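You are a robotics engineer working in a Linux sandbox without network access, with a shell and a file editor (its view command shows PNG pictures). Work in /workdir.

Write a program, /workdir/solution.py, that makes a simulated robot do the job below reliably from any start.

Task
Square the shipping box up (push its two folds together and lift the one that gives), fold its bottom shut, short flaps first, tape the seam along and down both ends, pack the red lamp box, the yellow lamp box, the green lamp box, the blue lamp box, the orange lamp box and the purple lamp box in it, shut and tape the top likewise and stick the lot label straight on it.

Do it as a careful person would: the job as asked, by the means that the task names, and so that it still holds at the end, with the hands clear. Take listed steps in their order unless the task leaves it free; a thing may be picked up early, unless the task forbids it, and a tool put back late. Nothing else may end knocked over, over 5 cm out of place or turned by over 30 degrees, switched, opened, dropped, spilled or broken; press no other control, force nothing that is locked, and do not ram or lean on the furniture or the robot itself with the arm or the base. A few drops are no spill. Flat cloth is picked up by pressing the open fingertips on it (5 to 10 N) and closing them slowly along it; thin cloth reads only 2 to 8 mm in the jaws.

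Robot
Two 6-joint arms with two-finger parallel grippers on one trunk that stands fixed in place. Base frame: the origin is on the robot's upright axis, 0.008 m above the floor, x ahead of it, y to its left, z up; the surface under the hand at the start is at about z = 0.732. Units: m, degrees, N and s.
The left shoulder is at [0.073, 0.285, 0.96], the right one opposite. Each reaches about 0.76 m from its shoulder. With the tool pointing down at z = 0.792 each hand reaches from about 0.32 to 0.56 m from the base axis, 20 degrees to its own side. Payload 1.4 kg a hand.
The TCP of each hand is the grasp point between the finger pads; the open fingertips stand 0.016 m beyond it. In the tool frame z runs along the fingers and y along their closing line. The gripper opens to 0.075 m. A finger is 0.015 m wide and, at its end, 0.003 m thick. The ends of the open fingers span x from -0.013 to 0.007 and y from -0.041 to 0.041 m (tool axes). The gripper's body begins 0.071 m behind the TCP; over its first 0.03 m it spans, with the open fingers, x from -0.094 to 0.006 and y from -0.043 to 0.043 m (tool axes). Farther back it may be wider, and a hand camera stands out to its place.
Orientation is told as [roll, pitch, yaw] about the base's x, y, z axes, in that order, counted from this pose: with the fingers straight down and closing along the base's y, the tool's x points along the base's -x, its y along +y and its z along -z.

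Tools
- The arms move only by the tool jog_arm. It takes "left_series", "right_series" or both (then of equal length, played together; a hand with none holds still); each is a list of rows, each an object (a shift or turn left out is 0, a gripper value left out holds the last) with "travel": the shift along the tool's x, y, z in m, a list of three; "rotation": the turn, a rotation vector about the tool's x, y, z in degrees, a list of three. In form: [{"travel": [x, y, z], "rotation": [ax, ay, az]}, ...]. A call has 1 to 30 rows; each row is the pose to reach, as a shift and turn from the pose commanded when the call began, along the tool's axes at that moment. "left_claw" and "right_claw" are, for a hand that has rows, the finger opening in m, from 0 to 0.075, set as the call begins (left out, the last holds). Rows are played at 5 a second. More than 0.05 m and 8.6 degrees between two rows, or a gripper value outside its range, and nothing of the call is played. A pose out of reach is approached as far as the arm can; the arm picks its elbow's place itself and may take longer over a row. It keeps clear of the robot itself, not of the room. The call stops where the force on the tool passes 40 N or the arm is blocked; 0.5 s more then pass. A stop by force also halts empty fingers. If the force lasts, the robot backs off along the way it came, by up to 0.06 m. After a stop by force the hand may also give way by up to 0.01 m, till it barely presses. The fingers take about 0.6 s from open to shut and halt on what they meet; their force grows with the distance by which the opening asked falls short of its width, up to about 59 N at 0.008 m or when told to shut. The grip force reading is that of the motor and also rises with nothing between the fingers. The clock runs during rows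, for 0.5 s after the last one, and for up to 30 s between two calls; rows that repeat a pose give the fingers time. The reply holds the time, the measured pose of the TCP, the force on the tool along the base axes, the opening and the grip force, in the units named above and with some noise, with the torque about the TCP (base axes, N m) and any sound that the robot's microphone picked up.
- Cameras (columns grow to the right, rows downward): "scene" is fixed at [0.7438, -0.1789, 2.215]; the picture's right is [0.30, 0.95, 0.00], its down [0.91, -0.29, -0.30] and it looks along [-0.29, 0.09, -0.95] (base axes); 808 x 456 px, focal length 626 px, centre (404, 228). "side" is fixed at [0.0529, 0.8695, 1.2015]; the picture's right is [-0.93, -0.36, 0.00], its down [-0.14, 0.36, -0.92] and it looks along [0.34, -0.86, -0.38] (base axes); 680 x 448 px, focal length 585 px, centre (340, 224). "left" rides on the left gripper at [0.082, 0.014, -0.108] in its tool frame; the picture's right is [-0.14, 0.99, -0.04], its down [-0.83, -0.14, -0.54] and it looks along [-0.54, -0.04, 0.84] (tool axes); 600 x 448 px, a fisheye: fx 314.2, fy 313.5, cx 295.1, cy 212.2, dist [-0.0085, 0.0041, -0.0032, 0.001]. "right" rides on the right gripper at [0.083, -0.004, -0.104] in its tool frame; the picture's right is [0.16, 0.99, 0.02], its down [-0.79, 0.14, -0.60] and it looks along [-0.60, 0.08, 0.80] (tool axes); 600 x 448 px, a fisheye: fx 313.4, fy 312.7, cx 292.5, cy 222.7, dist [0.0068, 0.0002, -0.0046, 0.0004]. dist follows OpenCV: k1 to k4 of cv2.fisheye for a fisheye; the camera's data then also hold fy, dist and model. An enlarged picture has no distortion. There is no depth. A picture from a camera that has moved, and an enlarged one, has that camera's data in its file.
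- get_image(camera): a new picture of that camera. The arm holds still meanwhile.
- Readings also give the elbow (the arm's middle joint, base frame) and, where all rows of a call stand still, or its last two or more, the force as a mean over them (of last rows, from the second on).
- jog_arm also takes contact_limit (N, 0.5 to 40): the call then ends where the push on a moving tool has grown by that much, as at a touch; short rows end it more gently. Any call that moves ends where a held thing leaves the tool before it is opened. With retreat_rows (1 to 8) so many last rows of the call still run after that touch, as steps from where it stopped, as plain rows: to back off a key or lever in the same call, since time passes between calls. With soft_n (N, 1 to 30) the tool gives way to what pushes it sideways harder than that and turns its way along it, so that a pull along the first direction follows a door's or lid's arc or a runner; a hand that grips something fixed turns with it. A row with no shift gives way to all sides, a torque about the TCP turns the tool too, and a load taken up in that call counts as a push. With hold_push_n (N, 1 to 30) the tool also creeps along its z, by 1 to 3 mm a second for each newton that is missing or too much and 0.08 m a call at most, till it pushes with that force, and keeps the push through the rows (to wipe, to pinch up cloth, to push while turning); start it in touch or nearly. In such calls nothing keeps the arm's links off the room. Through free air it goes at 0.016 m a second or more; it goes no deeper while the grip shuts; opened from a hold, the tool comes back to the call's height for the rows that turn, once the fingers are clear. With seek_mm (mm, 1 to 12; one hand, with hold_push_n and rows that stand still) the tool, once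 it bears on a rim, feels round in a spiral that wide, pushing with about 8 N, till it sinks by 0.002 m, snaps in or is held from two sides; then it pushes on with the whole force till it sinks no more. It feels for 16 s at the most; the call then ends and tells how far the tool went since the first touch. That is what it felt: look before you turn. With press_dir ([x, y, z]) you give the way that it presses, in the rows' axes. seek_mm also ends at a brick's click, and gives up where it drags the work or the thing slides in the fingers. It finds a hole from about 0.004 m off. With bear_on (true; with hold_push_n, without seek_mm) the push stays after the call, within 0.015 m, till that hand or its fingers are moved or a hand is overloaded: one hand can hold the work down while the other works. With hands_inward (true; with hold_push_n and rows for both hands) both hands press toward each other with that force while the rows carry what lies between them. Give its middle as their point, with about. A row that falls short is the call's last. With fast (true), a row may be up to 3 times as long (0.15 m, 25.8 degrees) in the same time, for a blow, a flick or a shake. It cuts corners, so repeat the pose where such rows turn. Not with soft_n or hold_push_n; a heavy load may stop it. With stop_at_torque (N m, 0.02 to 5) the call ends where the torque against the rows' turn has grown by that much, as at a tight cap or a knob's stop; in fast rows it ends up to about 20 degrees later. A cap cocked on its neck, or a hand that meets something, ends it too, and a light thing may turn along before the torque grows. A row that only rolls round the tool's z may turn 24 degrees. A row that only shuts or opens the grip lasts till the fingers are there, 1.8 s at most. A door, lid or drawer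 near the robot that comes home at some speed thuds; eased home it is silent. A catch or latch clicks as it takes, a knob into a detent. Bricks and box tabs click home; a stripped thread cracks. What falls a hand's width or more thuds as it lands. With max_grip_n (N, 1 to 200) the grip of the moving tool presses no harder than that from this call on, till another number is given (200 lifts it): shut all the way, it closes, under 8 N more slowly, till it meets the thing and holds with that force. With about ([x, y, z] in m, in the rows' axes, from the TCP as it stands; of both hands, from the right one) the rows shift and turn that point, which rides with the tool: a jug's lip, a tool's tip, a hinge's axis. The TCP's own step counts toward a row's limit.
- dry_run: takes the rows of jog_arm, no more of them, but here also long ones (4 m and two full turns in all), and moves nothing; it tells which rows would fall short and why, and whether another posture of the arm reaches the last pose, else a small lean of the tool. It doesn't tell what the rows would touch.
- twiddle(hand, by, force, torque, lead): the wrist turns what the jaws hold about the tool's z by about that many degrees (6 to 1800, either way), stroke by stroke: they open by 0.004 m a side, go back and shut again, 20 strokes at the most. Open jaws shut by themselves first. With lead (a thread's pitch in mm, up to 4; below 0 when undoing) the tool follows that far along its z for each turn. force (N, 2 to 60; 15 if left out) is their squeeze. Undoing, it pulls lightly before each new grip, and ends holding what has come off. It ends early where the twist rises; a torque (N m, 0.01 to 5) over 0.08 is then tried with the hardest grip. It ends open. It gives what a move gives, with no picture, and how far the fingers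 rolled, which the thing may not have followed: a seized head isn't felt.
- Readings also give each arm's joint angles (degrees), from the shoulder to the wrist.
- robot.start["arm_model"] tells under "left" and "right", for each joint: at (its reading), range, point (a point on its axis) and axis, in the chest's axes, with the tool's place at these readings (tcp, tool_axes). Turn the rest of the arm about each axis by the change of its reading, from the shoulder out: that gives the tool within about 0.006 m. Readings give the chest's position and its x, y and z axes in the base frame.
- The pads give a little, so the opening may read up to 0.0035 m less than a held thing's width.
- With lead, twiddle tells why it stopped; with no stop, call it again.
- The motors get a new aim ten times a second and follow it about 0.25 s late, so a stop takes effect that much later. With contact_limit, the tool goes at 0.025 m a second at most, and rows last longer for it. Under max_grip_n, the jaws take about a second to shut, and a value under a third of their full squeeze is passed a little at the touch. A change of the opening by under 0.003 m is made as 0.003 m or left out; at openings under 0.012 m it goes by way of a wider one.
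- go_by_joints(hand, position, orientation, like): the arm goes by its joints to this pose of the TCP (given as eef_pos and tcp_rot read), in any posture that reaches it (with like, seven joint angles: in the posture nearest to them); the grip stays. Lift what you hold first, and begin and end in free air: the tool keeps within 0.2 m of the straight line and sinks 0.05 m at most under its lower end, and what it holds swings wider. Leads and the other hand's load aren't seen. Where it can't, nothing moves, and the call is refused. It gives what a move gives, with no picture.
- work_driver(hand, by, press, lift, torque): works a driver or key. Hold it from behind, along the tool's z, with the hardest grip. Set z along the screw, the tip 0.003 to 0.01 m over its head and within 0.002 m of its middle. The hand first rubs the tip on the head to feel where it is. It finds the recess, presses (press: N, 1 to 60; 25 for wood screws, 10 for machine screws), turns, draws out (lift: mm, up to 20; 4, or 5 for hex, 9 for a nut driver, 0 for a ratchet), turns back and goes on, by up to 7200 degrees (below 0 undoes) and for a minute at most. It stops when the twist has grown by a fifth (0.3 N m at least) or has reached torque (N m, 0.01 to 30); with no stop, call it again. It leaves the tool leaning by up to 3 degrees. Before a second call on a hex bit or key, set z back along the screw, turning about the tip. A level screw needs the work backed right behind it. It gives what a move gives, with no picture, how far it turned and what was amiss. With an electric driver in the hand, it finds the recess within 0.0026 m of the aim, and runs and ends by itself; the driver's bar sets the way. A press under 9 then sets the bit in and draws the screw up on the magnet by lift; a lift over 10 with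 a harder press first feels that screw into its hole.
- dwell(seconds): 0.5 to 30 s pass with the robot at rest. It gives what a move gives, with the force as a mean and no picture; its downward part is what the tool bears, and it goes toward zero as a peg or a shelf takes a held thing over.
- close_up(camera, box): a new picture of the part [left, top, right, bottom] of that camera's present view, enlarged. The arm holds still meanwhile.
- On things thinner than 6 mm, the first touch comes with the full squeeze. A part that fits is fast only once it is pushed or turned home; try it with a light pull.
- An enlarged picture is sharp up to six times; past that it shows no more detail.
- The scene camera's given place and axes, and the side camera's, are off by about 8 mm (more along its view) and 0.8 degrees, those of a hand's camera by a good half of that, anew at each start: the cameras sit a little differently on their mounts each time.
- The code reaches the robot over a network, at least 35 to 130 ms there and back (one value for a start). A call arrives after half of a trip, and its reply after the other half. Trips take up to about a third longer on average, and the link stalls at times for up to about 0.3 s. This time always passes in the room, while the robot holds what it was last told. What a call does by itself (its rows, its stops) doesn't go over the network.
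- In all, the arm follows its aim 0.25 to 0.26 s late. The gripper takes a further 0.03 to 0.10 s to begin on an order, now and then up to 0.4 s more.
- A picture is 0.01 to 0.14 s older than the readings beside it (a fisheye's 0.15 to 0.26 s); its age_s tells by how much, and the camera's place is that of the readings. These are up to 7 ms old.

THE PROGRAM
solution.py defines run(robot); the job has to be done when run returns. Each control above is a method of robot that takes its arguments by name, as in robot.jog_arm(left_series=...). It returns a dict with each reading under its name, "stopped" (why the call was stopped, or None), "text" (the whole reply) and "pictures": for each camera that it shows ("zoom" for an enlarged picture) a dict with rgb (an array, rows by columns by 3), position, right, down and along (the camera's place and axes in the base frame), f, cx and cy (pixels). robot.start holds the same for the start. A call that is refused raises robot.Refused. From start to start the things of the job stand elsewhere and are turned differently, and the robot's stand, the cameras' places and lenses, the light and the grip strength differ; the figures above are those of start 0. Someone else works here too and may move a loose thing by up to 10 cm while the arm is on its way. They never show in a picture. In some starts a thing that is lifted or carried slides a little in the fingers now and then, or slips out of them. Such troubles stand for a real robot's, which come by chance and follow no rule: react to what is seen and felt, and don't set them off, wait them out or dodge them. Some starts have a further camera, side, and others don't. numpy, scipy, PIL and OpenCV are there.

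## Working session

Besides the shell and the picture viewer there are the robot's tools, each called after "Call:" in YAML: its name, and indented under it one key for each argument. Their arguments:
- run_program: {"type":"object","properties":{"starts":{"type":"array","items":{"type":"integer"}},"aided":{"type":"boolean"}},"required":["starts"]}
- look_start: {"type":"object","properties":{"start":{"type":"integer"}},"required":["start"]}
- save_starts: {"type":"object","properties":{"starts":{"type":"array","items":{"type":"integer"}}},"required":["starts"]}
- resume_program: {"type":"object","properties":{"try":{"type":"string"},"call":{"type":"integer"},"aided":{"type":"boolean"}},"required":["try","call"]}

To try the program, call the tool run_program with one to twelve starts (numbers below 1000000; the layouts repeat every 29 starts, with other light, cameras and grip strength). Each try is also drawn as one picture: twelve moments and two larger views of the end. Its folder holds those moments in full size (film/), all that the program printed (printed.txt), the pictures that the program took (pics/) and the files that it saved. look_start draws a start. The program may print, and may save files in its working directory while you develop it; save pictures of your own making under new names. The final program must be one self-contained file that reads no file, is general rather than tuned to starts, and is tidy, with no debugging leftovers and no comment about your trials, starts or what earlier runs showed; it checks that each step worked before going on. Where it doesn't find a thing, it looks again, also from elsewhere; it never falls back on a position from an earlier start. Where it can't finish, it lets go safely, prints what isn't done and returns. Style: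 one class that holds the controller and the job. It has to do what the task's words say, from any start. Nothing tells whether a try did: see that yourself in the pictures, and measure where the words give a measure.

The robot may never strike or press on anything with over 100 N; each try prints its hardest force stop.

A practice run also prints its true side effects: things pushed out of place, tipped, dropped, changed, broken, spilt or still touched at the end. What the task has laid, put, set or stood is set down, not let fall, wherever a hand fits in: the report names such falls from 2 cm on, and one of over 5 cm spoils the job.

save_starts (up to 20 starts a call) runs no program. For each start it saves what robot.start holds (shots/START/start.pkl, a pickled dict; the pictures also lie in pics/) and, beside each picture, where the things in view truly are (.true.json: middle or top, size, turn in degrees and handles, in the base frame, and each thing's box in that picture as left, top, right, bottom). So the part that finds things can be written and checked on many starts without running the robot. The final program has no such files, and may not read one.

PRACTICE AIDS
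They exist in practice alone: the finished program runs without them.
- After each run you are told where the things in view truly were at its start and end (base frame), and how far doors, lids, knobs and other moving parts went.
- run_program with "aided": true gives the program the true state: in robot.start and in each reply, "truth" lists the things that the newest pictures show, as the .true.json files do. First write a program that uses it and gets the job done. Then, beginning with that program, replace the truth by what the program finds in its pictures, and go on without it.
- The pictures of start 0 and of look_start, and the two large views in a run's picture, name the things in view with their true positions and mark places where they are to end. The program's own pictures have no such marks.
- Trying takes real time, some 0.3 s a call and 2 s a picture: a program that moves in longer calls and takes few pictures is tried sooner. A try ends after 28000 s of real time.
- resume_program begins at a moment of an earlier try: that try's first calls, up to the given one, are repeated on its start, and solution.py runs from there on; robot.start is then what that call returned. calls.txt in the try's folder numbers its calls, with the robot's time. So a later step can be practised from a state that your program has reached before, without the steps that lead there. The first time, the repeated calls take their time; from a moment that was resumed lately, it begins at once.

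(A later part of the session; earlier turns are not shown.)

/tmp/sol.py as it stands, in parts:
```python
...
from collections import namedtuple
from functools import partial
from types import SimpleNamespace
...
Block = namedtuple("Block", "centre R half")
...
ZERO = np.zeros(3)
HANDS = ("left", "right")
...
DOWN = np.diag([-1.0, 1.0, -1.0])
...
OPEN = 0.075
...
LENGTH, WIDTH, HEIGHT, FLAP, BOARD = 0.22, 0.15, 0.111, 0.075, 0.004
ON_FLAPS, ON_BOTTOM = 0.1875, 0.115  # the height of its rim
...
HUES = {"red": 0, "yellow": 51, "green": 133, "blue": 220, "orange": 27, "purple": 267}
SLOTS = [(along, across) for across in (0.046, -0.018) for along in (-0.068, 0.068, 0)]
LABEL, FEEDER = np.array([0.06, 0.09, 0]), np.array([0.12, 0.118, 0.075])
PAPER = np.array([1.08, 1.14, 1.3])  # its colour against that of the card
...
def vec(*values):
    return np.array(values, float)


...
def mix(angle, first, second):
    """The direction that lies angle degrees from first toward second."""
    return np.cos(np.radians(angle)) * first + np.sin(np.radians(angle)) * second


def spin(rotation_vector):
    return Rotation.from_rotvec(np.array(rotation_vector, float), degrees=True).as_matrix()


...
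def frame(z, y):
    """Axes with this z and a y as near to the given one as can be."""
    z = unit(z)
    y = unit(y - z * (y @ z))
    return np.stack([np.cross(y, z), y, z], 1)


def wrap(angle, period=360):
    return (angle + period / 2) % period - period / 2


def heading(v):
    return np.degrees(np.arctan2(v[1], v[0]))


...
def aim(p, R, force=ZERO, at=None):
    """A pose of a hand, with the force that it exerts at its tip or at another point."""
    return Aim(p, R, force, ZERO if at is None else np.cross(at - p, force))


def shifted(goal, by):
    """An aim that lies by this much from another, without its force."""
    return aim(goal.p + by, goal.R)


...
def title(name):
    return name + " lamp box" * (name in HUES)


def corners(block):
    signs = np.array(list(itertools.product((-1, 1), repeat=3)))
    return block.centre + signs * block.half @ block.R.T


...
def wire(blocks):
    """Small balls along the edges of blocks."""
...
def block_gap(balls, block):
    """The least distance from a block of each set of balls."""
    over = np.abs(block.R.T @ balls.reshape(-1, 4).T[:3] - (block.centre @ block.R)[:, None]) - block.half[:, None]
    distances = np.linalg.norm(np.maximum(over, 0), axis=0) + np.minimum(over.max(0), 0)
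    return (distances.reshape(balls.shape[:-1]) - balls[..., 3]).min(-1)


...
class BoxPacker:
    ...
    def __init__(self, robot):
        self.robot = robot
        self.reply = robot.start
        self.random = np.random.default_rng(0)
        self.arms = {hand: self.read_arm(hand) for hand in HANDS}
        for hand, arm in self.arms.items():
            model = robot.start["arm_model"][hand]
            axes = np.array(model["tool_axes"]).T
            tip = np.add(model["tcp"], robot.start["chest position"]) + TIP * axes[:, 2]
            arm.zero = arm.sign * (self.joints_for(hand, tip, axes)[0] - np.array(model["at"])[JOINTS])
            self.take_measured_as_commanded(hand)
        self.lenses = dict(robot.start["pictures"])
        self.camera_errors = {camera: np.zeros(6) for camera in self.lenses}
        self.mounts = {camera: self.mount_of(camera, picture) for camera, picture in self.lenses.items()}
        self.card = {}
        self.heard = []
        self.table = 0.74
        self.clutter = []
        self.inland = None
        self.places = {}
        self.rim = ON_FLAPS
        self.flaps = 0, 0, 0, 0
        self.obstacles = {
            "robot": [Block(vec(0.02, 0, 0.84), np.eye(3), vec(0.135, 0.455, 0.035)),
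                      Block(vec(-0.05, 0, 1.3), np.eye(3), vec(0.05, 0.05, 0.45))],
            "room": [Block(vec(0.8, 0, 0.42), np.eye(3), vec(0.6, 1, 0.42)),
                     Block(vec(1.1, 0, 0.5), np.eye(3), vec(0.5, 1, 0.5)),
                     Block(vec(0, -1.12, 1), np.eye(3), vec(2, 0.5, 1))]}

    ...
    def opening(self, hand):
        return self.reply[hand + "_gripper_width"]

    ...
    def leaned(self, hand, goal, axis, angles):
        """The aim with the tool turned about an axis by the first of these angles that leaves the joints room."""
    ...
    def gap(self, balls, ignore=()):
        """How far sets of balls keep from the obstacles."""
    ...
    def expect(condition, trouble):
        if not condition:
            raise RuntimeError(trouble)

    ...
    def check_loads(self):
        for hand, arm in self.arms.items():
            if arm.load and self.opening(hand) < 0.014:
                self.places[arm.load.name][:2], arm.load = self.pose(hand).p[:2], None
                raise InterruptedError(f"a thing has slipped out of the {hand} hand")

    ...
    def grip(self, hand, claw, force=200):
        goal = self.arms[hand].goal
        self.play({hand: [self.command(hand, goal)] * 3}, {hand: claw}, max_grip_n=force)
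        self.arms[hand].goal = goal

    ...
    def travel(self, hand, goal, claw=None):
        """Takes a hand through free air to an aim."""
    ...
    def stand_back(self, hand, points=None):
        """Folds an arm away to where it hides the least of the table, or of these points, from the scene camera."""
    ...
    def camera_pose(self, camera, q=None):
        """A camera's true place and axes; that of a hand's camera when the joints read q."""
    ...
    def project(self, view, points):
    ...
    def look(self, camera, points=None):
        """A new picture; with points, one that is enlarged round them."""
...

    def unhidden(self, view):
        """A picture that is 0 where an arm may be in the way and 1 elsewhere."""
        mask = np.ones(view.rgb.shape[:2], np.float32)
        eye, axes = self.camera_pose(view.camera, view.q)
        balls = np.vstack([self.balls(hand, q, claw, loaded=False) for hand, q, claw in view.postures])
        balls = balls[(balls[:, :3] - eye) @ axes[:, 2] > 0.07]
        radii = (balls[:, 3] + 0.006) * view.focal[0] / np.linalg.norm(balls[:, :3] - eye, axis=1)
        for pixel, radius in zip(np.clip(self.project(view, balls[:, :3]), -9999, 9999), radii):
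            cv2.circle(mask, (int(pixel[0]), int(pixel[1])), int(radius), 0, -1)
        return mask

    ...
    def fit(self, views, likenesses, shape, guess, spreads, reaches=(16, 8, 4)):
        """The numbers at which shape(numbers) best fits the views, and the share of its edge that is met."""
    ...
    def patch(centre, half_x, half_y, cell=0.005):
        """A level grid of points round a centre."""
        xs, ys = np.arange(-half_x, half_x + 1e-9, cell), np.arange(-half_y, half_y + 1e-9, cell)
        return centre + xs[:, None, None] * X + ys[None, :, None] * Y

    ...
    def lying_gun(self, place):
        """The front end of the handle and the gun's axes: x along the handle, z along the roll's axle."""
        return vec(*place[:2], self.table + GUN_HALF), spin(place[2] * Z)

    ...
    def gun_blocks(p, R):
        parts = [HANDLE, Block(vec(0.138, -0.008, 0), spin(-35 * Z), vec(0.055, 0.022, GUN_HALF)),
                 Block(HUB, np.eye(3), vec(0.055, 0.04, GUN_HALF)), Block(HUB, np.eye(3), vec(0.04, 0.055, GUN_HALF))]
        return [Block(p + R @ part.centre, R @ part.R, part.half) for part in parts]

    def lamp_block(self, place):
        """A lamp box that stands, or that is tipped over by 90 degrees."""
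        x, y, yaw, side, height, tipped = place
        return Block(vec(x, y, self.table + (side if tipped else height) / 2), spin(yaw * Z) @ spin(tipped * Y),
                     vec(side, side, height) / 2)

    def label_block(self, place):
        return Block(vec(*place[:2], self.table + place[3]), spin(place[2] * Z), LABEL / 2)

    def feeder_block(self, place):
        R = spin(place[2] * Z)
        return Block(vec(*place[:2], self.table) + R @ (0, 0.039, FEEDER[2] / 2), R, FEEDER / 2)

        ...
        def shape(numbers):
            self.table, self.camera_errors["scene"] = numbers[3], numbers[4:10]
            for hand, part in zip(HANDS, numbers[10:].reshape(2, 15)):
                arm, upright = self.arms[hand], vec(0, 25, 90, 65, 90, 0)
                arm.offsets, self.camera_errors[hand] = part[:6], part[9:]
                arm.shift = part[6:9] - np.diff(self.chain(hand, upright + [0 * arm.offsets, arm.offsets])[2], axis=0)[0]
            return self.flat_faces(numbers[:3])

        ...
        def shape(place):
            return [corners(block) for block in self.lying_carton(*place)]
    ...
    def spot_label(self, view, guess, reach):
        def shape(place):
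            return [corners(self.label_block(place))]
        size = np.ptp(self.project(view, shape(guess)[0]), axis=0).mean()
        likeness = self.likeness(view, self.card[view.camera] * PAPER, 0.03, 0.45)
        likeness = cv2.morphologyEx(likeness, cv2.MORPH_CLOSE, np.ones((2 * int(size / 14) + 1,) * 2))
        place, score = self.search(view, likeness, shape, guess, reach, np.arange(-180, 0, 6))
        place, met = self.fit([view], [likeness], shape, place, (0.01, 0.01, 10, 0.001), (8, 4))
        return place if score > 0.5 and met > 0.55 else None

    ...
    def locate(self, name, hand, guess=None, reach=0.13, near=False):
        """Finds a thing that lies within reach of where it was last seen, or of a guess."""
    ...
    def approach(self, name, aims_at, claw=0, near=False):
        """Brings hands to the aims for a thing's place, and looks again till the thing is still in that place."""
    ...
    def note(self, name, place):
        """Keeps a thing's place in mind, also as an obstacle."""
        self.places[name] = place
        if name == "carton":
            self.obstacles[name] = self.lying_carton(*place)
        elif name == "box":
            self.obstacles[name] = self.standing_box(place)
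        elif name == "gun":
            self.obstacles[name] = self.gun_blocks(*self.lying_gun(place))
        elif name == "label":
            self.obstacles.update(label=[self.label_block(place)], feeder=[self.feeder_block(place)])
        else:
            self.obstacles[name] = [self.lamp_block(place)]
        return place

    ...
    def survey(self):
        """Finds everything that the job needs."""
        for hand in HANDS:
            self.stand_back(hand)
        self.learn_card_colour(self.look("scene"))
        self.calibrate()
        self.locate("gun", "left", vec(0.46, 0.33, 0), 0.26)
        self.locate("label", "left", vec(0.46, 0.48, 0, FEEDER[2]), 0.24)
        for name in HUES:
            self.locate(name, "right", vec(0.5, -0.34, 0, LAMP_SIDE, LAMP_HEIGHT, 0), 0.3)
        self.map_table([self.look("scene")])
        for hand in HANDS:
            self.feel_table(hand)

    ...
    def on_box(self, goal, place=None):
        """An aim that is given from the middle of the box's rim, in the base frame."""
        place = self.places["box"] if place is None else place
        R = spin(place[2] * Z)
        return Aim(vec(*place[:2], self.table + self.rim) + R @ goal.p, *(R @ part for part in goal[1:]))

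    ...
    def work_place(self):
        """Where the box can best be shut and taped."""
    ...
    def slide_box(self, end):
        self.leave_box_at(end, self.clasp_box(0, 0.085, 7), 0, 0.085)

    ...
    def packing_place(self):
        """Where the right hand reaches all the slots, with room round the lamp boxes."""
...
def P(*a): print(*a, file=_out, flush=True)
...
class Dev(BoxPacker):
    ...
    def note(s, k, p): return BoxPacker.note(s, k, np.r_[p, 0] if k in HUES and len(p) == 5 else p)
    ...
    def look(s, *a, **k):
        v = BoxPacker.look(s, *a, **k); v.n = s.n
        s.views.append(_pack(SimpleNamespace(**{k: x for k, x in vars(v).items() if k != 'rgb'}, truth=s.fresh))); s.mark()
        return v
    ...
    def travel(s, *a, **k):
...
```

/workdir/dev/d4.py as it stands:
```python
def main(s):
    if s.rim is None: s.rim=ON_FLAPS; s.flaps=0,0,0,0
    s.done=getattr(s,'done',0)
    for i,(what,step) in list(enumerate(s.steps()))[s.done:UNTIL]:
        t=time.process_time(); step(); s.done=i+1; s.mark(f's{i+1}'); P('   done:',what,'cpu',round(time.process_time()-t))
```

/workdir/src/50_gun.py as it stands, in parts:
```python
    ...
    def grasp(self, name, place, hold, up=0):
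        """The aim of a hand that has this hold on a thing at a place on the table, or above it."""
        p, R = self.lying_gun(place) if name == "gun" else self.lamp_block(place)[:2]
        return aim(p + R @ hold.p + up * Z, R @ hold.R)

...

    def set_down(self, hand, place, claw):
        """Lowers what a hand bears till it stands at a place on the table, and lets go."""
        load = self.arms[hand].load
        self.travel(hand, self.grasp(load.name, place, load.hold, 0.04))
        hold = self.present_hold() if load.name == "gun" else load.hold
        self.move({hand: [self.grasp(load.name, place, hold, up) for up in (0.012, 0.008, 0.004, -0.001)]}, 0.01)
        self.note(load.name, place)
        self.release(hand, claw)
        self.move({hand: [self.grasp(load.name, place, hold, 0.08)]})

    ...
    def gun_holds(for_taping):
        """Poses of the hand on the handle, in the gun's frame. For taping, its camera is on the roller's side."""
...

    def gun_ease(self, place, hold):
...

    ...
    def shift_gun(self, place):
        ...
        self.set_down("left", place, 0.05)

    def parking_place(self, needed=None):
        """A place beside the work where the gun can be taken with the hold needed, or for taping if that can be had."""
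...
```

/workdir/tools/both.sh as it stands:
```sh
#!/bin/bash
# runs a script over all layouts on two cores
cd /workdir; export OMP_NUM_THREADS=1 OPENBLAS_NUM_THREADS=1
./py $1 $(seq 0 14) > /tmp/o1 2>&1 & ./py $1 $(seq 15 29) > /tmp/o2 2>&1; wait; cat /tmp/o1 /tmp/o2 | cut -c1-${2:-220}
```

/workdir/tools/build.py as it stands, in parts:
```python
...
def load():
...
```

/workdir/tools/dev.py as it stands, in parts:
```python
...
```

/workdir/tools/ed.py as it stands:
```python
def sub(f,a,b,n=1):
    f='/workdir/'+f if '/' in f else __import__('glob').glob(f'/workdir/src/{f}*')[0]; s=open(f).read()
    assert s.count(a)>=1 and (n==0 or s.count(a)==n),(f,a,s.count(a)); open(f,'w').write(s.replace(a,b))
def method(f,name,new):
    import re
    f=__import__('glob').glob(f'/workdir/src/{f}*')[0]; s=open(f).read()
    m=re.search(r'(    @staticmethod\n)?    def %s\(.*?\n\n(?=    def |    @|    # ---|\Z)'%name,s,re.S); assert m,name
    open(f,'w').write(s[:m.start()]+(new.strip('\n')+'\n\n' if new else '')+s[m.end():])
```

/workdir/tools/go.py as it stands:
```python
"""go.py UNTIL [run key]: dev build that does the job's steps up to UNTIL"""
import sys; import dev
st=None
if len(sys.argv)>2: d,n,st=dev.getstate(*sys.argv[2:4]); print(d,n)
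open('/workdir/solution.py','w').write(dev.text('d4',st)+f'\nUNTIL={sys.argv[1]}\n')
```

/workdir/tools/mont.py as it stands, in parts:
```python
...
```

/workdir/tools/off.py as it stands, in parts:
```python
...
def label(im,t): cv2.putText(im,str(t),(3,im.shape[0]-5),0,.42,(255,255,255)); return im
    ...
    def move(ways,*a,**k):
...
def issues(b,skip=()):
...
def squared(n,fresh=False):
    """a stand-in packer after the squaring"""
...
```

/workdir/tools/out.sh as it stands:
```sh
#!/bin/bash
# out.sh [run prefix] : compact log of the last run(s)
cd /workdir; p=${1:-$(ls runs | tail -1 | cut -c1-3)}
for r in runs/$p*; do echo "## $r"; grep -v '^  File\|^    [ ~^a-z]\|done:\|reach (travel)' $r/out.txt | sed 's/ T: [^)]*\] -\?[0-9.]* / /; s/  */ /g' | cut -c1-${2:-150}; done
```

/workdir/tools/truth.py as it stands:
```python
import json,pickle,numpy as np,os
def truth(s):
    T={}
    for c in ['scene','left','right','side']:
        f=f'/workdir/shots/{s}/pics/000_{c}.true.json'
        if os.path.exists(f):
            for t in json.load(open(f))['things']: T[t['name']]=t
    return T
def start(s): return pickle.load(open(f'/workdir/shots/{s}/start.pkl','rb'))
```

```bash
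cd /workdir && cat > src/80_label.py <<'E'
    # ------------------------------------------------------------------ labelling

    @staticmethod
    def label_holds():
        """Pinches on the end of the label that juts from the feeder, in its frame."""
        return [aim(-0.032 * Y, frame(mix(skew, mix(24, Y, -Z), -X), side * mix(24, Z, Y)))
                for skew in (0, 10, -10, 20, 30, -20, 45) for side in (1, -1)]

    @staticmethod
    def held_label(pose, hold):
        """The label as it sticks out of the fingers and droops."""
        R = pose.R @ hold.R.T @ spin(-31 * X)
        return Block(pose.p - R @ hold.p, R, LABEL / 2)

    def label_way(self, place, hold, steps):
        """Aims of the pinch that lie back and up from where it holds the label at a place."""
        return [shifted(self.grasp("label", place, hold, up), back * mix(place[2], -Y, X)) for back, up in steps]

    def label_place(self):
        """Where the label belongs: on the middle of a long flap, along the seam."""
        return vec(*self.on_box(aim(FLAP / 2 * Y, DOWN)).p[:2], self.places["box"][2] - 90, self.rim + 0.002)

    def seen_label_hold(self, hold):
        """The hold on the label as the scene camera shows it, if it does."""
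        def slid(slide):
            return aim(hold.p + (*slide[:2], 0), spin(slide[2] * hold.R[:, 1]) @ hold.R)

        pose = self.pose("left")
        view = self.look("scene", self.patch(self.held_label(pose, hold).centre, 0.08, 0.08, 0.08).reshape(-1, 3))
        slide, met = self.fit([view], [self.paper(view, pose.p)], lambda slide: [corners(self.held_label(pose, slid(slide)))],
                              ZERO, (0.005, 0.003, 6), (32, 16, 8, 4))
        P("   label", slide, round(met, 2))
        return slid(slide) if met > 0.45 else None

    def take_label(self):
        """Peels the label off its feeder, and tells the hold on it."""
        def ease(hold):
            taking = self.ease("left", self.label_way(self.places["label"], hold, way_in), ["label"], 0.025, ("table", "feeder"))
            return min(taking, self.ease("left", self.label_way(self.label_place(), hold, [(0, 0.01), (0.05, 0.04)]), (), 0.012, ["box"]))

        way_in = (0.05, 0.01), (0, -0.002)
        for _ in range(3):
            self.locate("label", "left")
            hold = max(self.label_holds(), key=ease)
            place = self.approach("label", lambda place: {"left": self.label_way(place, hold, way_in)[0]}, 0.025)
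            self.move({"left": self.label_way(place, hold, way_in)}, 0.008)
            self.grip("left", 0)
            self.move({"left": self.label_way(place, hold, ((-0.002, 0.015), (-0.008, 0.04), (0, 0.06), (0.03, 0.11)))}, 0.007)
            hold = self.seen_label_hold(hold)
            if hold:
                return hold
            self.grip("left", 0.025)
        raise RuntimeError("the left hand gets no hold of the label")

    def dab(self, along, across):
        """The way of the right fingertips down onto a spot of the label."""
        point = self.on_box(aim(vec(along, FLAP / 2 + across, 0.002), DOWN)).p
        R = spin(heading(point - self.arms["right"].base) * Z) @ DOWN
        press = self.leaned("right", aim(point, R, -8 * Z), -R[:, 1], range(20, 55, 5))
        return [shifted(press, 0.015 * Z), shifted(press, ZERO), press]

    def stick_label(self):
        """Lays the label's free end on the box, holds that down while the pinch draws out, and presses it on all over."""
        self.locate("box", "right")
        hold = self.take_label()
        balls = wire([self.held_label(aim(ZERO, np.eye(3)), hold)])
        self.arms["left"].load = SimpleNamespace(name="label", weight=0, centre=ZERO, point=ZERO, balls=balls, hold=hold)
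        self.approach("box", lambda _: {"left": self.label_way(self.label_place(), hold, [(-0.011, 0.07)])[0]})
        hold, place = self.seen_label_hold(hold) or hold, self.label_place()
        self.move({"left": self.label_way(place, hold, ((-0.011, 0.06), (-0.011, 0.04), (-0.004, 0.022), (0, 0.008)))}, 0.005)
        self.arms["left"].load = None
        dabs = [self.dab(along, across) for along in np.linspace(0.035, -0.038, 6) for across in (-0.014, 0.014)]
        self.travel("right", shifted(dabs[0][0], 0.02 * Z), 0)
        self.move({"right": self.dab(0.028, 0)})
        self.grip("left", 0.012)
        self.move({"left": self.label_way(place, hold, ((0.02, 0.008), (0.06, 0.03)))}, 0.005)
        self.stand_back("left")
        self.move({"right": self.dab(0.028, 0)[::-1] + [goal for dab in dabs for goal in dab + dab[::-1]]}, 0.01)
        self.stand_back("right")
        seen = self.locate("label", "right", place, 0.04)
        P("   label at", seen - place)
        self.expect(abs(wrap(seen[2] - self.locate("box", "right")[2] - 90, 180)) < 5, "the label doesn't lie straight")

E
cat > src/90_job.py <<'E'
    # ------------------------------------------------------------------ the job

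    def steps(self):
        return [("find the things", self.survey),
                ("lay the tape gun ready", lambda: self.shift_gun(self.parking_place())),
                ("square the box up", self.square_up),
                ("stand it on its head", self.stand_up),
                ("fold its bottom shut", self.shut_flaps),
                ("tape its bottom", self.tape),
                ("turn it over", self.turn_over),
                *((f"pack the {title(name)}", partial(self.pack, name, slot)) for name, slot in zip(HUES, SLOTS)),
                ("slide the box back", lambda: self.slide_box(self.work_place())),
                ("fold its top shut", self.shut_flaps),
                ("tape its top", self.tape),
                ("put the tape gun back", self.put_gun_back),
                ("stick the label on", self.stick_label)]

    def let_go(self, hand):
        """Sets down what a hand bears, or draws it off what it touches, and folds the arm away."""
        arm = self.arms[hand]
        if arm.load:
            self.set_down(hand, self.places[arm.load.name], min(OPEN, self.opening(hand) + 0.02))
        else:
            self.move({hand: [self.pose(hand)]})
            self.grip(hand, 0.03)
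            self.move({hand: [shifted(arm.goal, 0.05 * Z - 0.03 * arm.goal.R[:, 2])]})
        self.stand_back(hand)

    def run(self):
        steps = self.steps()
        try:
            while steps:
                steps[0][1]()
                del steps[0]
        except (RuntimeError, InterruptedError, self.robot.Refused) as trouble:
            print(f"Stopped, as {trouble}. Not done: {', '.join(what for what, _ in steps)}.")
            for hand in HANDS:
                with suppress(RuntimeError, InterruptedError, self.robot.Refused):
                    self.let_go(hand)

E
./py - <<'E'
from ed import *
sub('00','from functools','from contextlib import suppress\nfrom functools')
sub('00','        self.places = {}\n','        self.places = {}\n        self.home = None\n')
sub('20','if arm.load and self.opening(hand) < 0.014:','if arm.load and arm.load.weight and self.opening(hand) < 0.014:')
sub('50','p, R = self.lying_gun(place) if name == "gun" else self.lamp_block(place)[:2]','p, R = {"gun": self.lying_gun, "label": self.label_block}.get(name, self.lamp_block)(place)[:2]')
sub('40','''        size = np.ptp(self.project(view, shape(guess)[0]), axis=0).mean()
        likeness = self.likeness(view, self.card[view.camera] * PAPER, 0.03, 0.45)
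        likeness = cv2.morphologyEx(likeness, cv2.MORPH_CLOSE, np.ones((2 * int(size / 14) + 1,) * 2))
''','''        likeness = self.paper(view, self.label_block(guess).centre)
''')
sub('30','''    def unhidden(''','''    def paper(self, view, point):
        """Like likeness, for a label near a point, with its print left out."""
        size = view.focal[0] * 0.007 / np.linalg.norm(point - self.camera_pose(view.camera, view.q)[0])
        likeness = self.likeness(view, self.card[view.camera] * PAPER, 0.03, 0.45)
        return cv2.morphologyEx(likeness, cv2.MORPH_CLOSE, np.ones((2 * int(size) + 1,) * 2))

    def unhidden(''')
sub('40','''            self.obstacles.update(label=[self.label_block(place)], feeder=[self.feeder_block(place)])
''','''            self.obstacles[name] = [self.label_block(place)]
            if place[3] < ON_BOTTOM - 0.02:
                self.obstacles["feeder"] = [self.feeder_block(place)]
''')
sub('40','        self.locate("gun", "left", vec(0.46, 0.33, 0), 0.26)','        self.home = self.locate("gun", "left", vec(0.46, 0.33, 0), 0.26)')
s=open('src/50_gun.py').read()
s+='''    def put_gun_back(self):
        """Lays the gun where it was found. If the box stands in the way, that is slid aside."""
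        balls = wire(self.gun_blocks(*self.lying_gun(self.home)))
        if min(block_gap(balls, block) for block in self.obstacles["box"]) < 0.04:
            self.slide_box(self.packing_place())
        self.shift_gun(self.home)
        self.stand_back("left")
        miss = self.locate("gun", "left") - self.home
        P("   gun home", miss)
        self.expect(np.linalg.norm(miss[:2]) < 0.03 and abs(wrap(miss[2])) < 15, "the tape gun doesn't lie in its place")

'''
open('src/50_gun.py','w').write(s)
E
cat > tools/drycheck4.py <<'E'
from off import *
for n in map(int,sys.argv[1:]):
    b=squared(n); t=time.process_time(); del b.obstacles['carton']; b.rim=ON_BOTTOM; b.flaps=(90,)*4
    for k in HUES: b.obstacles.pop(k,None)
    b.note('box',b.work_place()+vec(.01,-.01,4,0)); p=b.places['box']; b.seen_label_hold=lambda h:h
    try:
        b.put_gun_back(); e=max(b.gun_ease(b.home,h) for h in b.gun_holds(False)); g=b.gap(wire(b.obstacles['gun']),('gun','table')); b.stick_label()
    except RuntimeError as e: print(n,e,[f.name for f in traceback.extract_tb(e.__traceback__)][1:4],traceback.extract_tb(e.__traceback__)[1].line); continue
    print(n,*p[:3].round(2),'slid'*(p is not b.places['box']),'home %.1f gap %.3f'%(e,g),issues(b,[('take','gun'),('set_down','gun'),('take_label','label')]),'cpu',round(time.process_time()-t),flush=True)
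E
time bash tools/both.sh tools/drycheck4.py
```

```text
0 0.43 0.08 -66.59 slid home -0.9 gap -0.000 release/l/gun:-13 cpu 20
1 0.44 0.06 -70.17 slid home 1.0 gap 0.053 release/l/gun:-9 cpu 19
2 0.43 0.06 -68.96  home 1.0 gap 0.025 release/l/gun:-13 cpu 17
3 0.42 0.08 -66.98  home 1.0 gap 0.022 release/l/gun:-12 cpu 17
4 0.45 0.04 -72.22  home 1.0 gap 0.048 release/l/gun:-13 cpu 18
5 0.47 0.02 -74.34 slid home -0.6 gap -0.002 release/l/gun:-10 cpu 20
6 0.47 0.03 -74.31 slid home 1.0 gap 0.055 release/l/gun:-10 cpu 20
7 0.43 0.06 -69.41  home 1.0 gap 0.012 release/l/gun:-13 cpu 17
8 0.45 0.04 -71.66  home 1.0 gap 0.016 release/l/gun:-12 cpu 18
9 0.45 0.05 -71.47  home 1.0 gap 0.035 release/l/gun:-12 cpu 17
10 0.45 0.05 -71.02  home 1.0 gap 0.040 release/l/gun:-12 take_label/l/robot:-11 cpu 18
11 0.48 0.02 -72.12  home 1.0 gap 0.049 release/l/gun:-11 cpu 18
12 0.45 0.05 -71.92 slid home 1.0 gap 0.009 release/l/gun:-13 cpu 21
13 0.44 0.05 -71.25  home 1.0 gap 0.029 release/l/gun:-12 cpu 17
14 0.47 0.0 -77.64 slid home 1.0 gap 0.029 release/l/gun:-13 cpu 20
15 0.48 0.01 -74.62  home 1.0 gap 0.017 release/l/gun:-3 cpu 18
16 0.43 0.06 -68.23  home 1.0 gap 0.037 release/l/gun:-8 cpu 17
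17 0.46 0.04 -72.57  home 1.0 gap 0.031 release/l/gun:-8 cpu 18
18 0.43 0.06 -67.27  home 1.0 gap 0.044 release/l/gun:-9 cpu 17
19 0.42 0.07 -67.92 slid home 1.0 gap 0.040 release/l/gun:-12 cpu 19
20 0.43 0.06 -69.57  home 1.0 gap 0.026 release/l/gun:-13 cpu 18
21 0.43 0.05 -69.6  home 1.0 gap 0.010 release/l/gun:-9 cpu 18
22 0.46 0.03 -72.93  home 1.0 gap 0.015 release/l/gun:-13 cpu 19
23 0.44 0.05 -69.77  home 1.0 gap 0.029 release/l/gun:-13 cpu 18
24 0.45 0.04 -72.02  home 1.0 gap 0.027 release/l/gun:-12 cpu 18
25 0.42 0.07 -68.12  home 1.0 gap 0.035 release/l/gun:-13 cpu 17
26 0.44 0.06 -70.52  home 1.0 gap 0.045 release/l/gun:-11 cpu 19
27 0.44 0.05 -70.7  home 1.0 gap 0.034 release/l/gun:-12 cpu 17
28 0.44 0.05 -70.67 slid home 1.0 gap 0.042 release/l/gun:-13 cpu 20
29 0.45 0.05 -70.23 slid home -0.6 gap -0.002 release/l/gun:-13 cpu 20
real	4m42.336s
user	9m14.795s
sys	0m1.890s
```

```bash
cd /workdir && ./py - <<'E'
from ed import *
sub('50','''        balls = wire(self.gun_blocks(*self.lying_gun(self.home)))
        if min(block_gap(balls, block) for block in self.obstacles["box"]) < 0.04:
            self.slide_box(self.packing_place())
''','''        spot = self.gun_blocks(*self.lying_gun(self.home))
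        if min(block_gap(wire(spot), block) for block in self.obstacles["box"]) < 0.04:
            self.obstacles["spot"] = spot
            aside = self.packing_place()
            del self.obstacles["spot"]
            self.slide_box(aside)
''')
sub('80','''self.label_way(self.places["label"], hold, way_in), ["label"], 0.025, ("table", "feeder"))''','''self.label_way(self.places["label"], hold, way_in + way_out), ["label"], 0.025, ("table", "feeder"))''')
sub('80','way_in = (0.05, 0.01), (0, -0.002)','way_in, way_out = [(0.035, 0.008), (0, -0.002)], [(-0.002, 0.015), (-0.008, 0.04), (0, 0.06), (0.02, 0.11)]')
sub('80','self.label_way(place, hold, ((-0.002, 0.015), (-0.008, 0.04), (0, 0.06), (0.03, 0.11)))','self.label_way(place, hold, way_out)')
sub('tools/drycheck4.py',"[('take','gun'),","[('take','gun'),('release','gun'),")
E
(./py tools/drycheck4.py 0 5 & ./py tools/drycheck4.py 10 14; wait); ./py - <<'E'
from off import *
print(repr(squared(6).home))
E
```

```text
10 0.45 0.05 -71.02  home 1.0 gap 0.040 take_label/l/robot:-2 cpu 18
0 0.43 0.08 -66.59 slid home 1.0 gap 0.050  cpu 19
14 0.47 0.0 -77.64 slid home 1.0 gap 0.054  cpu 20
5 0.47 0.02 -74.34 slid home 0.6 gap 0.025  cpu 20
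array([ 0.579 ,  0.2336, 25.222 ])
```

```bash
cd /workdir && cat > /tmp/l3.py <<'E'
from off import *
b=squared(10); del b.obstacles['carton']; b.rim=ON_BOTTOM; b.flaps=(90,)*4; b.note('box',vec(.45,.05,-71,90)); b.note('gun',b.home); print(b.places['label'])
W=[(0.035, 0.008), (0, -0.002),(-0.002, 0.015), (-0.008, 0.04), (0, 0.06), (0.02, 0.11)]
for pitch in (24,30,36):
  for side in (1,-1):
    o=[]
    for skew in (-30,-20,-10,0,10,20,30,45,60):
        h=aim(-0.032 * Y, frame(mix(skew, mix(pitch, Y, -Z), -X), side * mix(pitch, Z, Y)))
        o.append('%d:%.1f/%.1f'%(skew,b.ease('left',b.label_way(b.places['label'],h,W),['label'],.025,('table','feeder')),b.ease('left',b.label_way(b.label_place(),h,[(0,.01),(.05,.04)]),(),.012,['box'])))
    print(pitch,side,*o)
E
./py /tmp/l3.py
```

```text
[  0.335   0.534 -76.      0.075]
24 1 -30:-12.1/-10.6 -20:-9.1/-12.4 -10:-3.7/-7.7 0:-5.4/-3.7 10:-7.5/-0.8 20:-10.3/-0.5 30:-9.7/-0.8 45:-6.2/-1.4 60:-3.1/-1.6
24 -1 -30:-0.1/-6.6 -20:-2.5/-1.4 -10:-2.3/1.0 0:-0.1/1.0 10:0.1/1.0 20:-4.6/1.0 30:-7.6/0.9 45:-12.0/0.5 60:-10.2/-0.9
30 1 -30:-12.1/-12.0 -20:-8.4/-12.0 -10:-4.0/-7.9 0:-2.9/-4.4 10:-2.5/-1.4 20:-5.5/-0.3 30:-5.8/-0.5 45:-3.2/-0.9 60:-2.4/-1.5
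30 -1 -30:0.7/-6.4 -20:-0.3/-2.2 -10:-0.4/1.0 0:0.7/1.0 10:0.7/1.0 20:-1.5/1.0 30:-3.6/1.0 45:-8.0/0.8 60:-6.9/0.3
36 1 -30:-11.8/-12.3 -20:-7.8/-11.2 -10:-4.0/-7.8 0:-1.1/-4.9 10:-1.0/-2.0 20:-1.3/-0.7 30:-0.8/-0.1 45:0.2/-0.3 60:-1.6/-1.3
36 -1 -30:1.0/-6.4 -20:0.8/-2.2 -10:0.8/0.9 0:1.0/1.0 10:1.0/1.0 20:0.3/1.0 30:-1.0/1.0 45:-2.4/1.0 60:-3.1/0.7
```

```bash
cd /workdir && ./py - <<'E'
from ed import *
sub('80','''mix(24, Y, -Z), -X), side * mix(24, Z, Y)))
                for skew in (0, 10, -10, 20, 30, -20, 45) for side in (1, -1)]''','''mix(pitch, Y, -Z), -X), side * mix(pitch, Z, Y)))
                for pitch in (24, 30, 36) for skew in (0, 10, -10, 20, 30, 45) for side in (1, -1)]''')
sub('80','spin(-31 * X)','spin((-7 - np.degrees(np.arcsin(abs(hold.R[1, 1])))) * X)')
sub('dev/d4.py',"    s.done=","    if not hasattr(s,'home'): s.home=vec(.579,.2336,25.2)\n    s.done=")
E
./py tools/go.py 18 096 s16
```

```text
/workdir/runs/096_start6 507
```

Call:
resume_program:
  try: "096_start6"
  call: 507
  aided: true

```text
start 6: the program ran to its end; ended at 1081 s after 52 calls; force stops 0; side effects: none; picture: runs/102_start6/film.png
truly, at the start (base frame, m): red lamp box middle [0.498, -0.524, 0.777], turned 70.0 degrees; shipping box inside top [0.45, -0.009, 0.813], turned -81.0 degrees; yellow lamp box middle [0.495, -0.355, 0.777], turned -109.0 degrees; green lamp box middle [0.524, -0.287, 0.777], turned -173.0 degrees; blue lamp box middle [0.408, -0.385, 0.777], turned 87.0 degrees; orange lamp box middle [0.627, -0.336, 0.777], turned 89.0 degrees; purple lamp box middle [0.648, -0.413, 0.777], turned -55.0 degrees; lot label middle [0.488, 0.412, 0.809], turned -63.0 degrees; shipping box left bottom flap middle [0.404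, 0.019, 0.743], turned to 0.0 degrees (shut 90.0, open 0.0); shipping box front bottom flap middle [0.406, -0.016, 0.736], turned to 0.0 degrees (shut 90.0, open 0.0); shipping box right bottom flap middle [0.44, -0.198, 0.739], turned to -0.0 degrees (shut 90.0, open 0.0); shipping box back bottom flap middle [0.43, -0.164, 0.745], turned to 0.0 degrees (shut 90.0, open 0.0); shipping box left wall middle [0.493, 0.034, 0.743], turned to 2.0 degrees (shut 90.0, open 0.0); shipping box back wall middle [0.523, -0.149, 0.745], turned to 178.0 degrees (shut 90.0, open 0.0); shipping box left top flap middle [0.581, 0.049, 0.743], turned to 0.0 degrees (shut 90.0, open 0.0); shipping box front top flap middle [0.591, 0.015, 0.736], turned to 0.0 degrees (shut 90.0, open 0.0)
truly, at the end (base frame, m): shipping box middle [0.531, -0.002, 0.792], turned -69.0 degrees; lot label middle [0.494, -0.021, 0.849], turned -160.0 degrees; shipping box back top flap middle [0.425, -0.048, 0.847], turned to 90.0 degrees (shut 90.0, open 0.0); shipping box back wall middle [0.39, -0.062, 0.792], turned to 92.4 degrees (shut 90.0, open 0.0); shipping box right top flap middle [0.485, -0.101, 0.844], turned to 89.8 degrees (shut 90.0, open 0.0); shipping box right wall middle [0.5, -0.136, 0.792], turned to 87.6 degrees (shut 90.0, open 0.0); shipping box front top flap middle [0.496, -0.015, 0.847], turned to 90.1 degrees (shut 90.0, open 0.0); shipping box left top flap middle [0.436, 0.038, 0.844], turned to 89.8 degrees (shut 90.0, open 0.0); shipping box back bottom flap middle [0.425, -0.048, 0.736], turned to 90.0 degrees (shut 90.0, open 0.0); label feeder middle [0.522, 0.429, 0.772], turned -63.0 degrees; shipping box left wall middle [0.421, 0.073, 0.792], turned to 87.6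 degrees (shut 90.0, open 0.0)
truly, parts that move: shipping box left bottom flap turns from 90 (shut) to 0 (open) degrees: 0 at the start, 0 to 0 on the way, 0 at the end; shipping box front bottom flap turns from 90 (shut) to 0 (open) degrees: 0 at the start, 0 to 0 on the way, 0 at the end; shipping box right bottom flap turns from 90 (shut) to 0 (open) degrees: -0 at the start, -0 to -0 on the way, -0 at the end; shipping box back bottom flap turns from 90 (shut) to 0 (open) degrees: 0 at the start, 0 to 90 on the way, 90 at the end; shipping box left wall turns from 90 (shut) to 0 (open) degrees: 2 at the start, 2 to 87.6 on the way, 87.6 at the end; shipping box back wall turns from 90 (shut) to 0 (open) degrees: 178 at the start, 92.4 to 178 on the way, 92.4 at the end; shipping box left top flap turns from 90 (shut) to 0 (open) degrees: 0 at the start, 0 to 89.9 on the way, 89.8 at the end; shipping box front top flap turns from 90 (shut) to 0 (open) degrees: 0 at the start, 0 to 90.2 on the way, 90.1 at the end
```

```bash
cd /workdir && bash tools/out.sh; ./py tools/mont.py view/a.png 3 0.6 $(ls runs/102_start6/pics/*.png | tail -6)
```

```text
## runs/102_start6
 box [ 0.4611 0.0118 -70.8272 92.3281] 0.79
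 apart 0.22690542313698495
 box [ 0.4611 -0.0318 -69.4146 92.1556] 0.81
 seat [0. 0. 0. 0.0023 0.0833 0.0014] 0.64
 gun home [-0.002 -0.0044 -0.0847]
== [534] t=1015.8 s17
 box [ 0.4611 -0.0317 -69.4218 92.3268] 0.9
 label [ 0.0018 -0.0019 0.21 ] 0.88
 box [ 0.461 -0.0315 -69.4176 92.3336] 0.93
 label [0.0019 0.0039 0.1191] 0.97
 label at [-0.0011 -0.0018 -0.3431 0.0005]
 box [ 0.4611 -0.0315 -69.4122 92.3105] 0.9
== [559] t=1080.9 s18
== [559] t=1080.9 end
```

View /workdir/view/a.png

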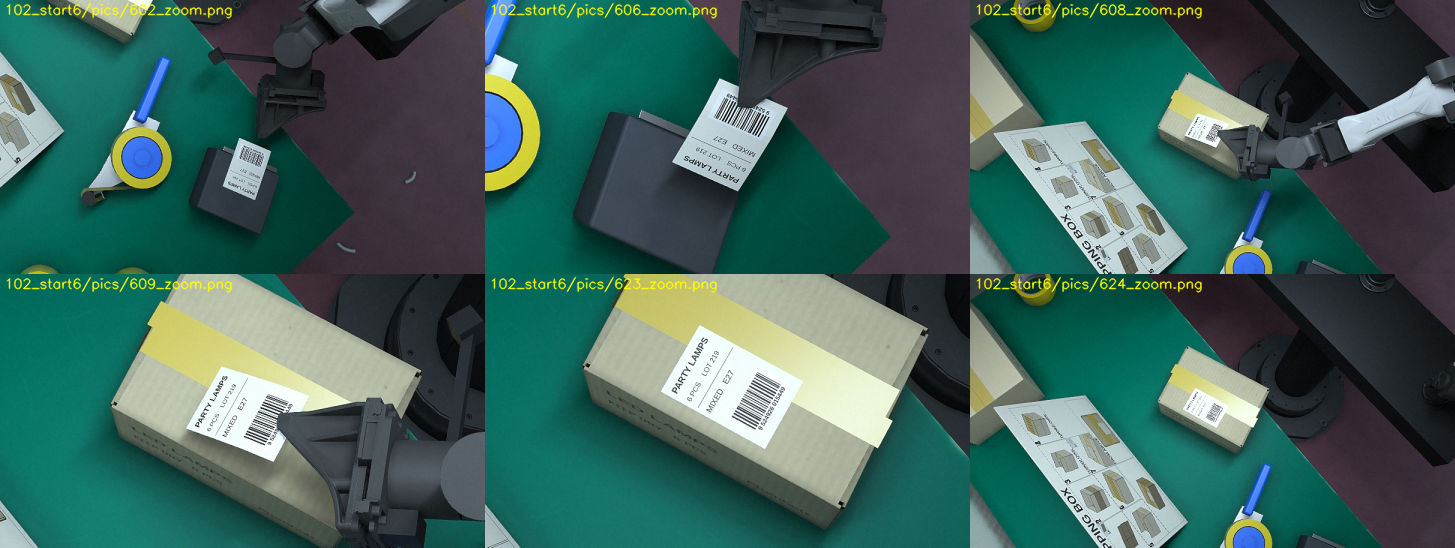

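```bash
cd /workdir && ./py tools/dev.py d13 102 end
```

```text
/workdir/runs/102_start6 559
```

Call:
resume_program:
  try: "102_start6"
  call: 559
  aided: true

```text
start 6: the program ran to its end; ended at 1106 s after 15 calls; force stops 0; side effects: small carton right is still touched; small carton left is still touched; picture: runs/103_start6/film.png
truly, at the start (base frame, m): red lamp box middle [0.498, -0.524, 0.777], turned 70.0 degrees; shipping box inside top [0.45, -0.009, 0.813], turned -81.0 degrees; yellow lamp box middle [0.495, -0.355, 0.777], turned -109.0 degrees; green lamp box middle [0.524, -0.287, 0.777], turned -173.0 degrees; blue lamp box middle [0.408, -0.385, 0.777], turned 87.0 degrees; orange lamp box middle [0.627, -0.336, 0.777], turned 89.0 degrees; purple lamp box middle [0.648, -0.413, 0.777], turned -55.0 degrees; lot label middle [0.488, 0.412, 0.809], turned -63.0 degrees; shipping box left bottom flap middle [0.404, 0.019, 0.743], turned to 0.0 degrees (shut 90.0, open 0.0); shipping box front bottom flap middle [0.406, -0.016, 0.736], turned to 0.0 degrees (shut 90.0, open 0.0); shipping box right bottom flap middle [0.44, -0.198, 0.739], turned to -0.0 degrees (shut 90.0, open 0.0); shipping box back bottom flap middle [0.43, -0.164, 0.745], turned to 0.0 degrees (shut 90.0, open 0.0); shipping box left wall middle [0.493, 0.034, 0.743], turned to 2.0 degrees (shut 90.0, open 0.0); shipping box back wall middle [0.523, -0.149, 0.745], turned to 178.0 degrees (shut 90.0, open 0.0); shipping box left top flap middle [0.581, 0.049, 0.743], turned to 0.0 degrees (shut 90.0, open 0.0); shipping box front top flap middle [0.591, 0.015, 0.736], turned to 0.0 degrees (shut 90.0, open 0.0)
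truly, at the end (base frame, m): shipping box middle [0.415, -0.04, 0.974], turned -72.0 degrees; shipping box inside top [0.486, -0.017, 0.922], turned -72.0 degrees; lot label middle [0.381, -0.056, 0.914], turned 20.0 degrees; shipping box right wall middle [0.479, -0.14, 0.903], turned to 87.6 degrees (shut 90.0, open 0.0); shipping box left wall middle [0.409, 0.072, 0.903], turned to 87.6 degrees (shut 90.0, open 0.0); shipping box right bottom flap middle [0.513, -0.089, 0.921], turned to 89.7 degrees (shut 90.0, open 0.0); shipping box left bottom flap middle [0.466, 0.051, 0.924], turned to 89.7 degrees (shut 90.0, open 0.0); shipping box left top flap middle [0.374, 0.021, 0.885], turned to 89.7 degrees (shut 90.0, open 0.0); shipping box right top flap middle [0.422, -0.119, 0.882], turned to 89.7 degrees (shut 90.0, open 0.0); shipping box front bottom flap middle [0.478, -0.019, 0.96], turned to 89.9 degrees (shut 90.0, open 0.0); shipping box back bottom flap middle [0.507, -0.016, 0.888], turned to 89.9 degrees (shut 90.0, open 0.0); shipping box front top flap middle [0.38, -0.052, 0.918], turned to 90.0 degrees (shut 90.0, open 0.0); shipping box back top flap middle [0.41, -0.049, 0.846], turned to 90.0 degrees (shut 90.0, open 0.0); shipping box back wall middle [0.472, -0.028, 0.832], turned to 92.5 degrees (shut 90.0, open 0.0); blue tape gun middle [0.588, 0.255, 0.763], turned 25.0 degrees; box leaflet middle [0.791, -0.058, 0.867], turned -90.0 degrees
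truly, parts that move: shipping box left bottom flap turns from 90 (shut) to 0 (open) degrees: 0 at the start, 0 to 89.7 on the way, 89.7 at the end; shipping box front bottom flap turns from 90 (shut) to 0 (open) degrees: 0 at the start, 0 to 90 on the way, 89.9 at the end; shipping box right bottom flap turns from 90 (shut) to 0 (open) degrees: -0 at the start, -0 to 89.7 on the way, 89.7 at the end; shipping box back bottom flap turns from 90 (shut) to 0 (open) degrees: 0 at the start, 0 to 90 on the way, 89.9 at the end; shipping box left wall turns from 90 (shut) to 0 (open) degrees: 2 at the start, 2 to 87.6 on the way, 87.6 at the end; shipping box back wall turns from 90 (shut) to 0 (open) degrees: 178 at the start, 92.4 to 178 on the way, 92.5 at the end; shipping box left top flap turns from 90 (shut) to 0 (open) degrees: 0 at the start, 0 to 89.9 on the way, 89.7 at the end; shipping box front top flap turns from 90 (shut) to 0 (open) degrees: 0 at the start, 0 to 90.2 on the way, 90 at the end
```

```bash
cd /workdir && cut -c1-150 runs/103*/out.txt; ./py tools/go.py 18
```

```text
   box [  0.461   -0.0316 -69.4137  92.2659] 0.88
   apart 0.22156080718277113
{'name': 'lot label', 'centre': [0.381, -0.056, 0.914], 'size': [0.06, 0.09, 0.0], 'yaw': 20.0, 'tilt': 112, 'foot_top_z': [0.886, 0.942]} {'name': 's
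{'name': 'lot label', 'centre': [0.381, -0.056, 0.914], 'size': [0.06, 0.09, 0.0], 'yaw': 20.0, 'tilt': 112, 'foot_top_z': [0.886, 0.942]} {'name': 's
{'name': 'lot label', 'centre': [0.381, -0.056, 0.914], 'size': [0.06, 0.09, 0.0], 'yaw': 20.0, 'tilt': 112, 'foot_top_z': [0.886, 0.942]}
{'name': 'lot label', 'centre': [0.381, -0.056, 0.914], 'size': [0.06, 0.09, 0.0], 'yaw': 20.0, 'tilt': 112, 'foot_top_z': [0.886, 0.942]}
== [574] t=1105.4 end
```

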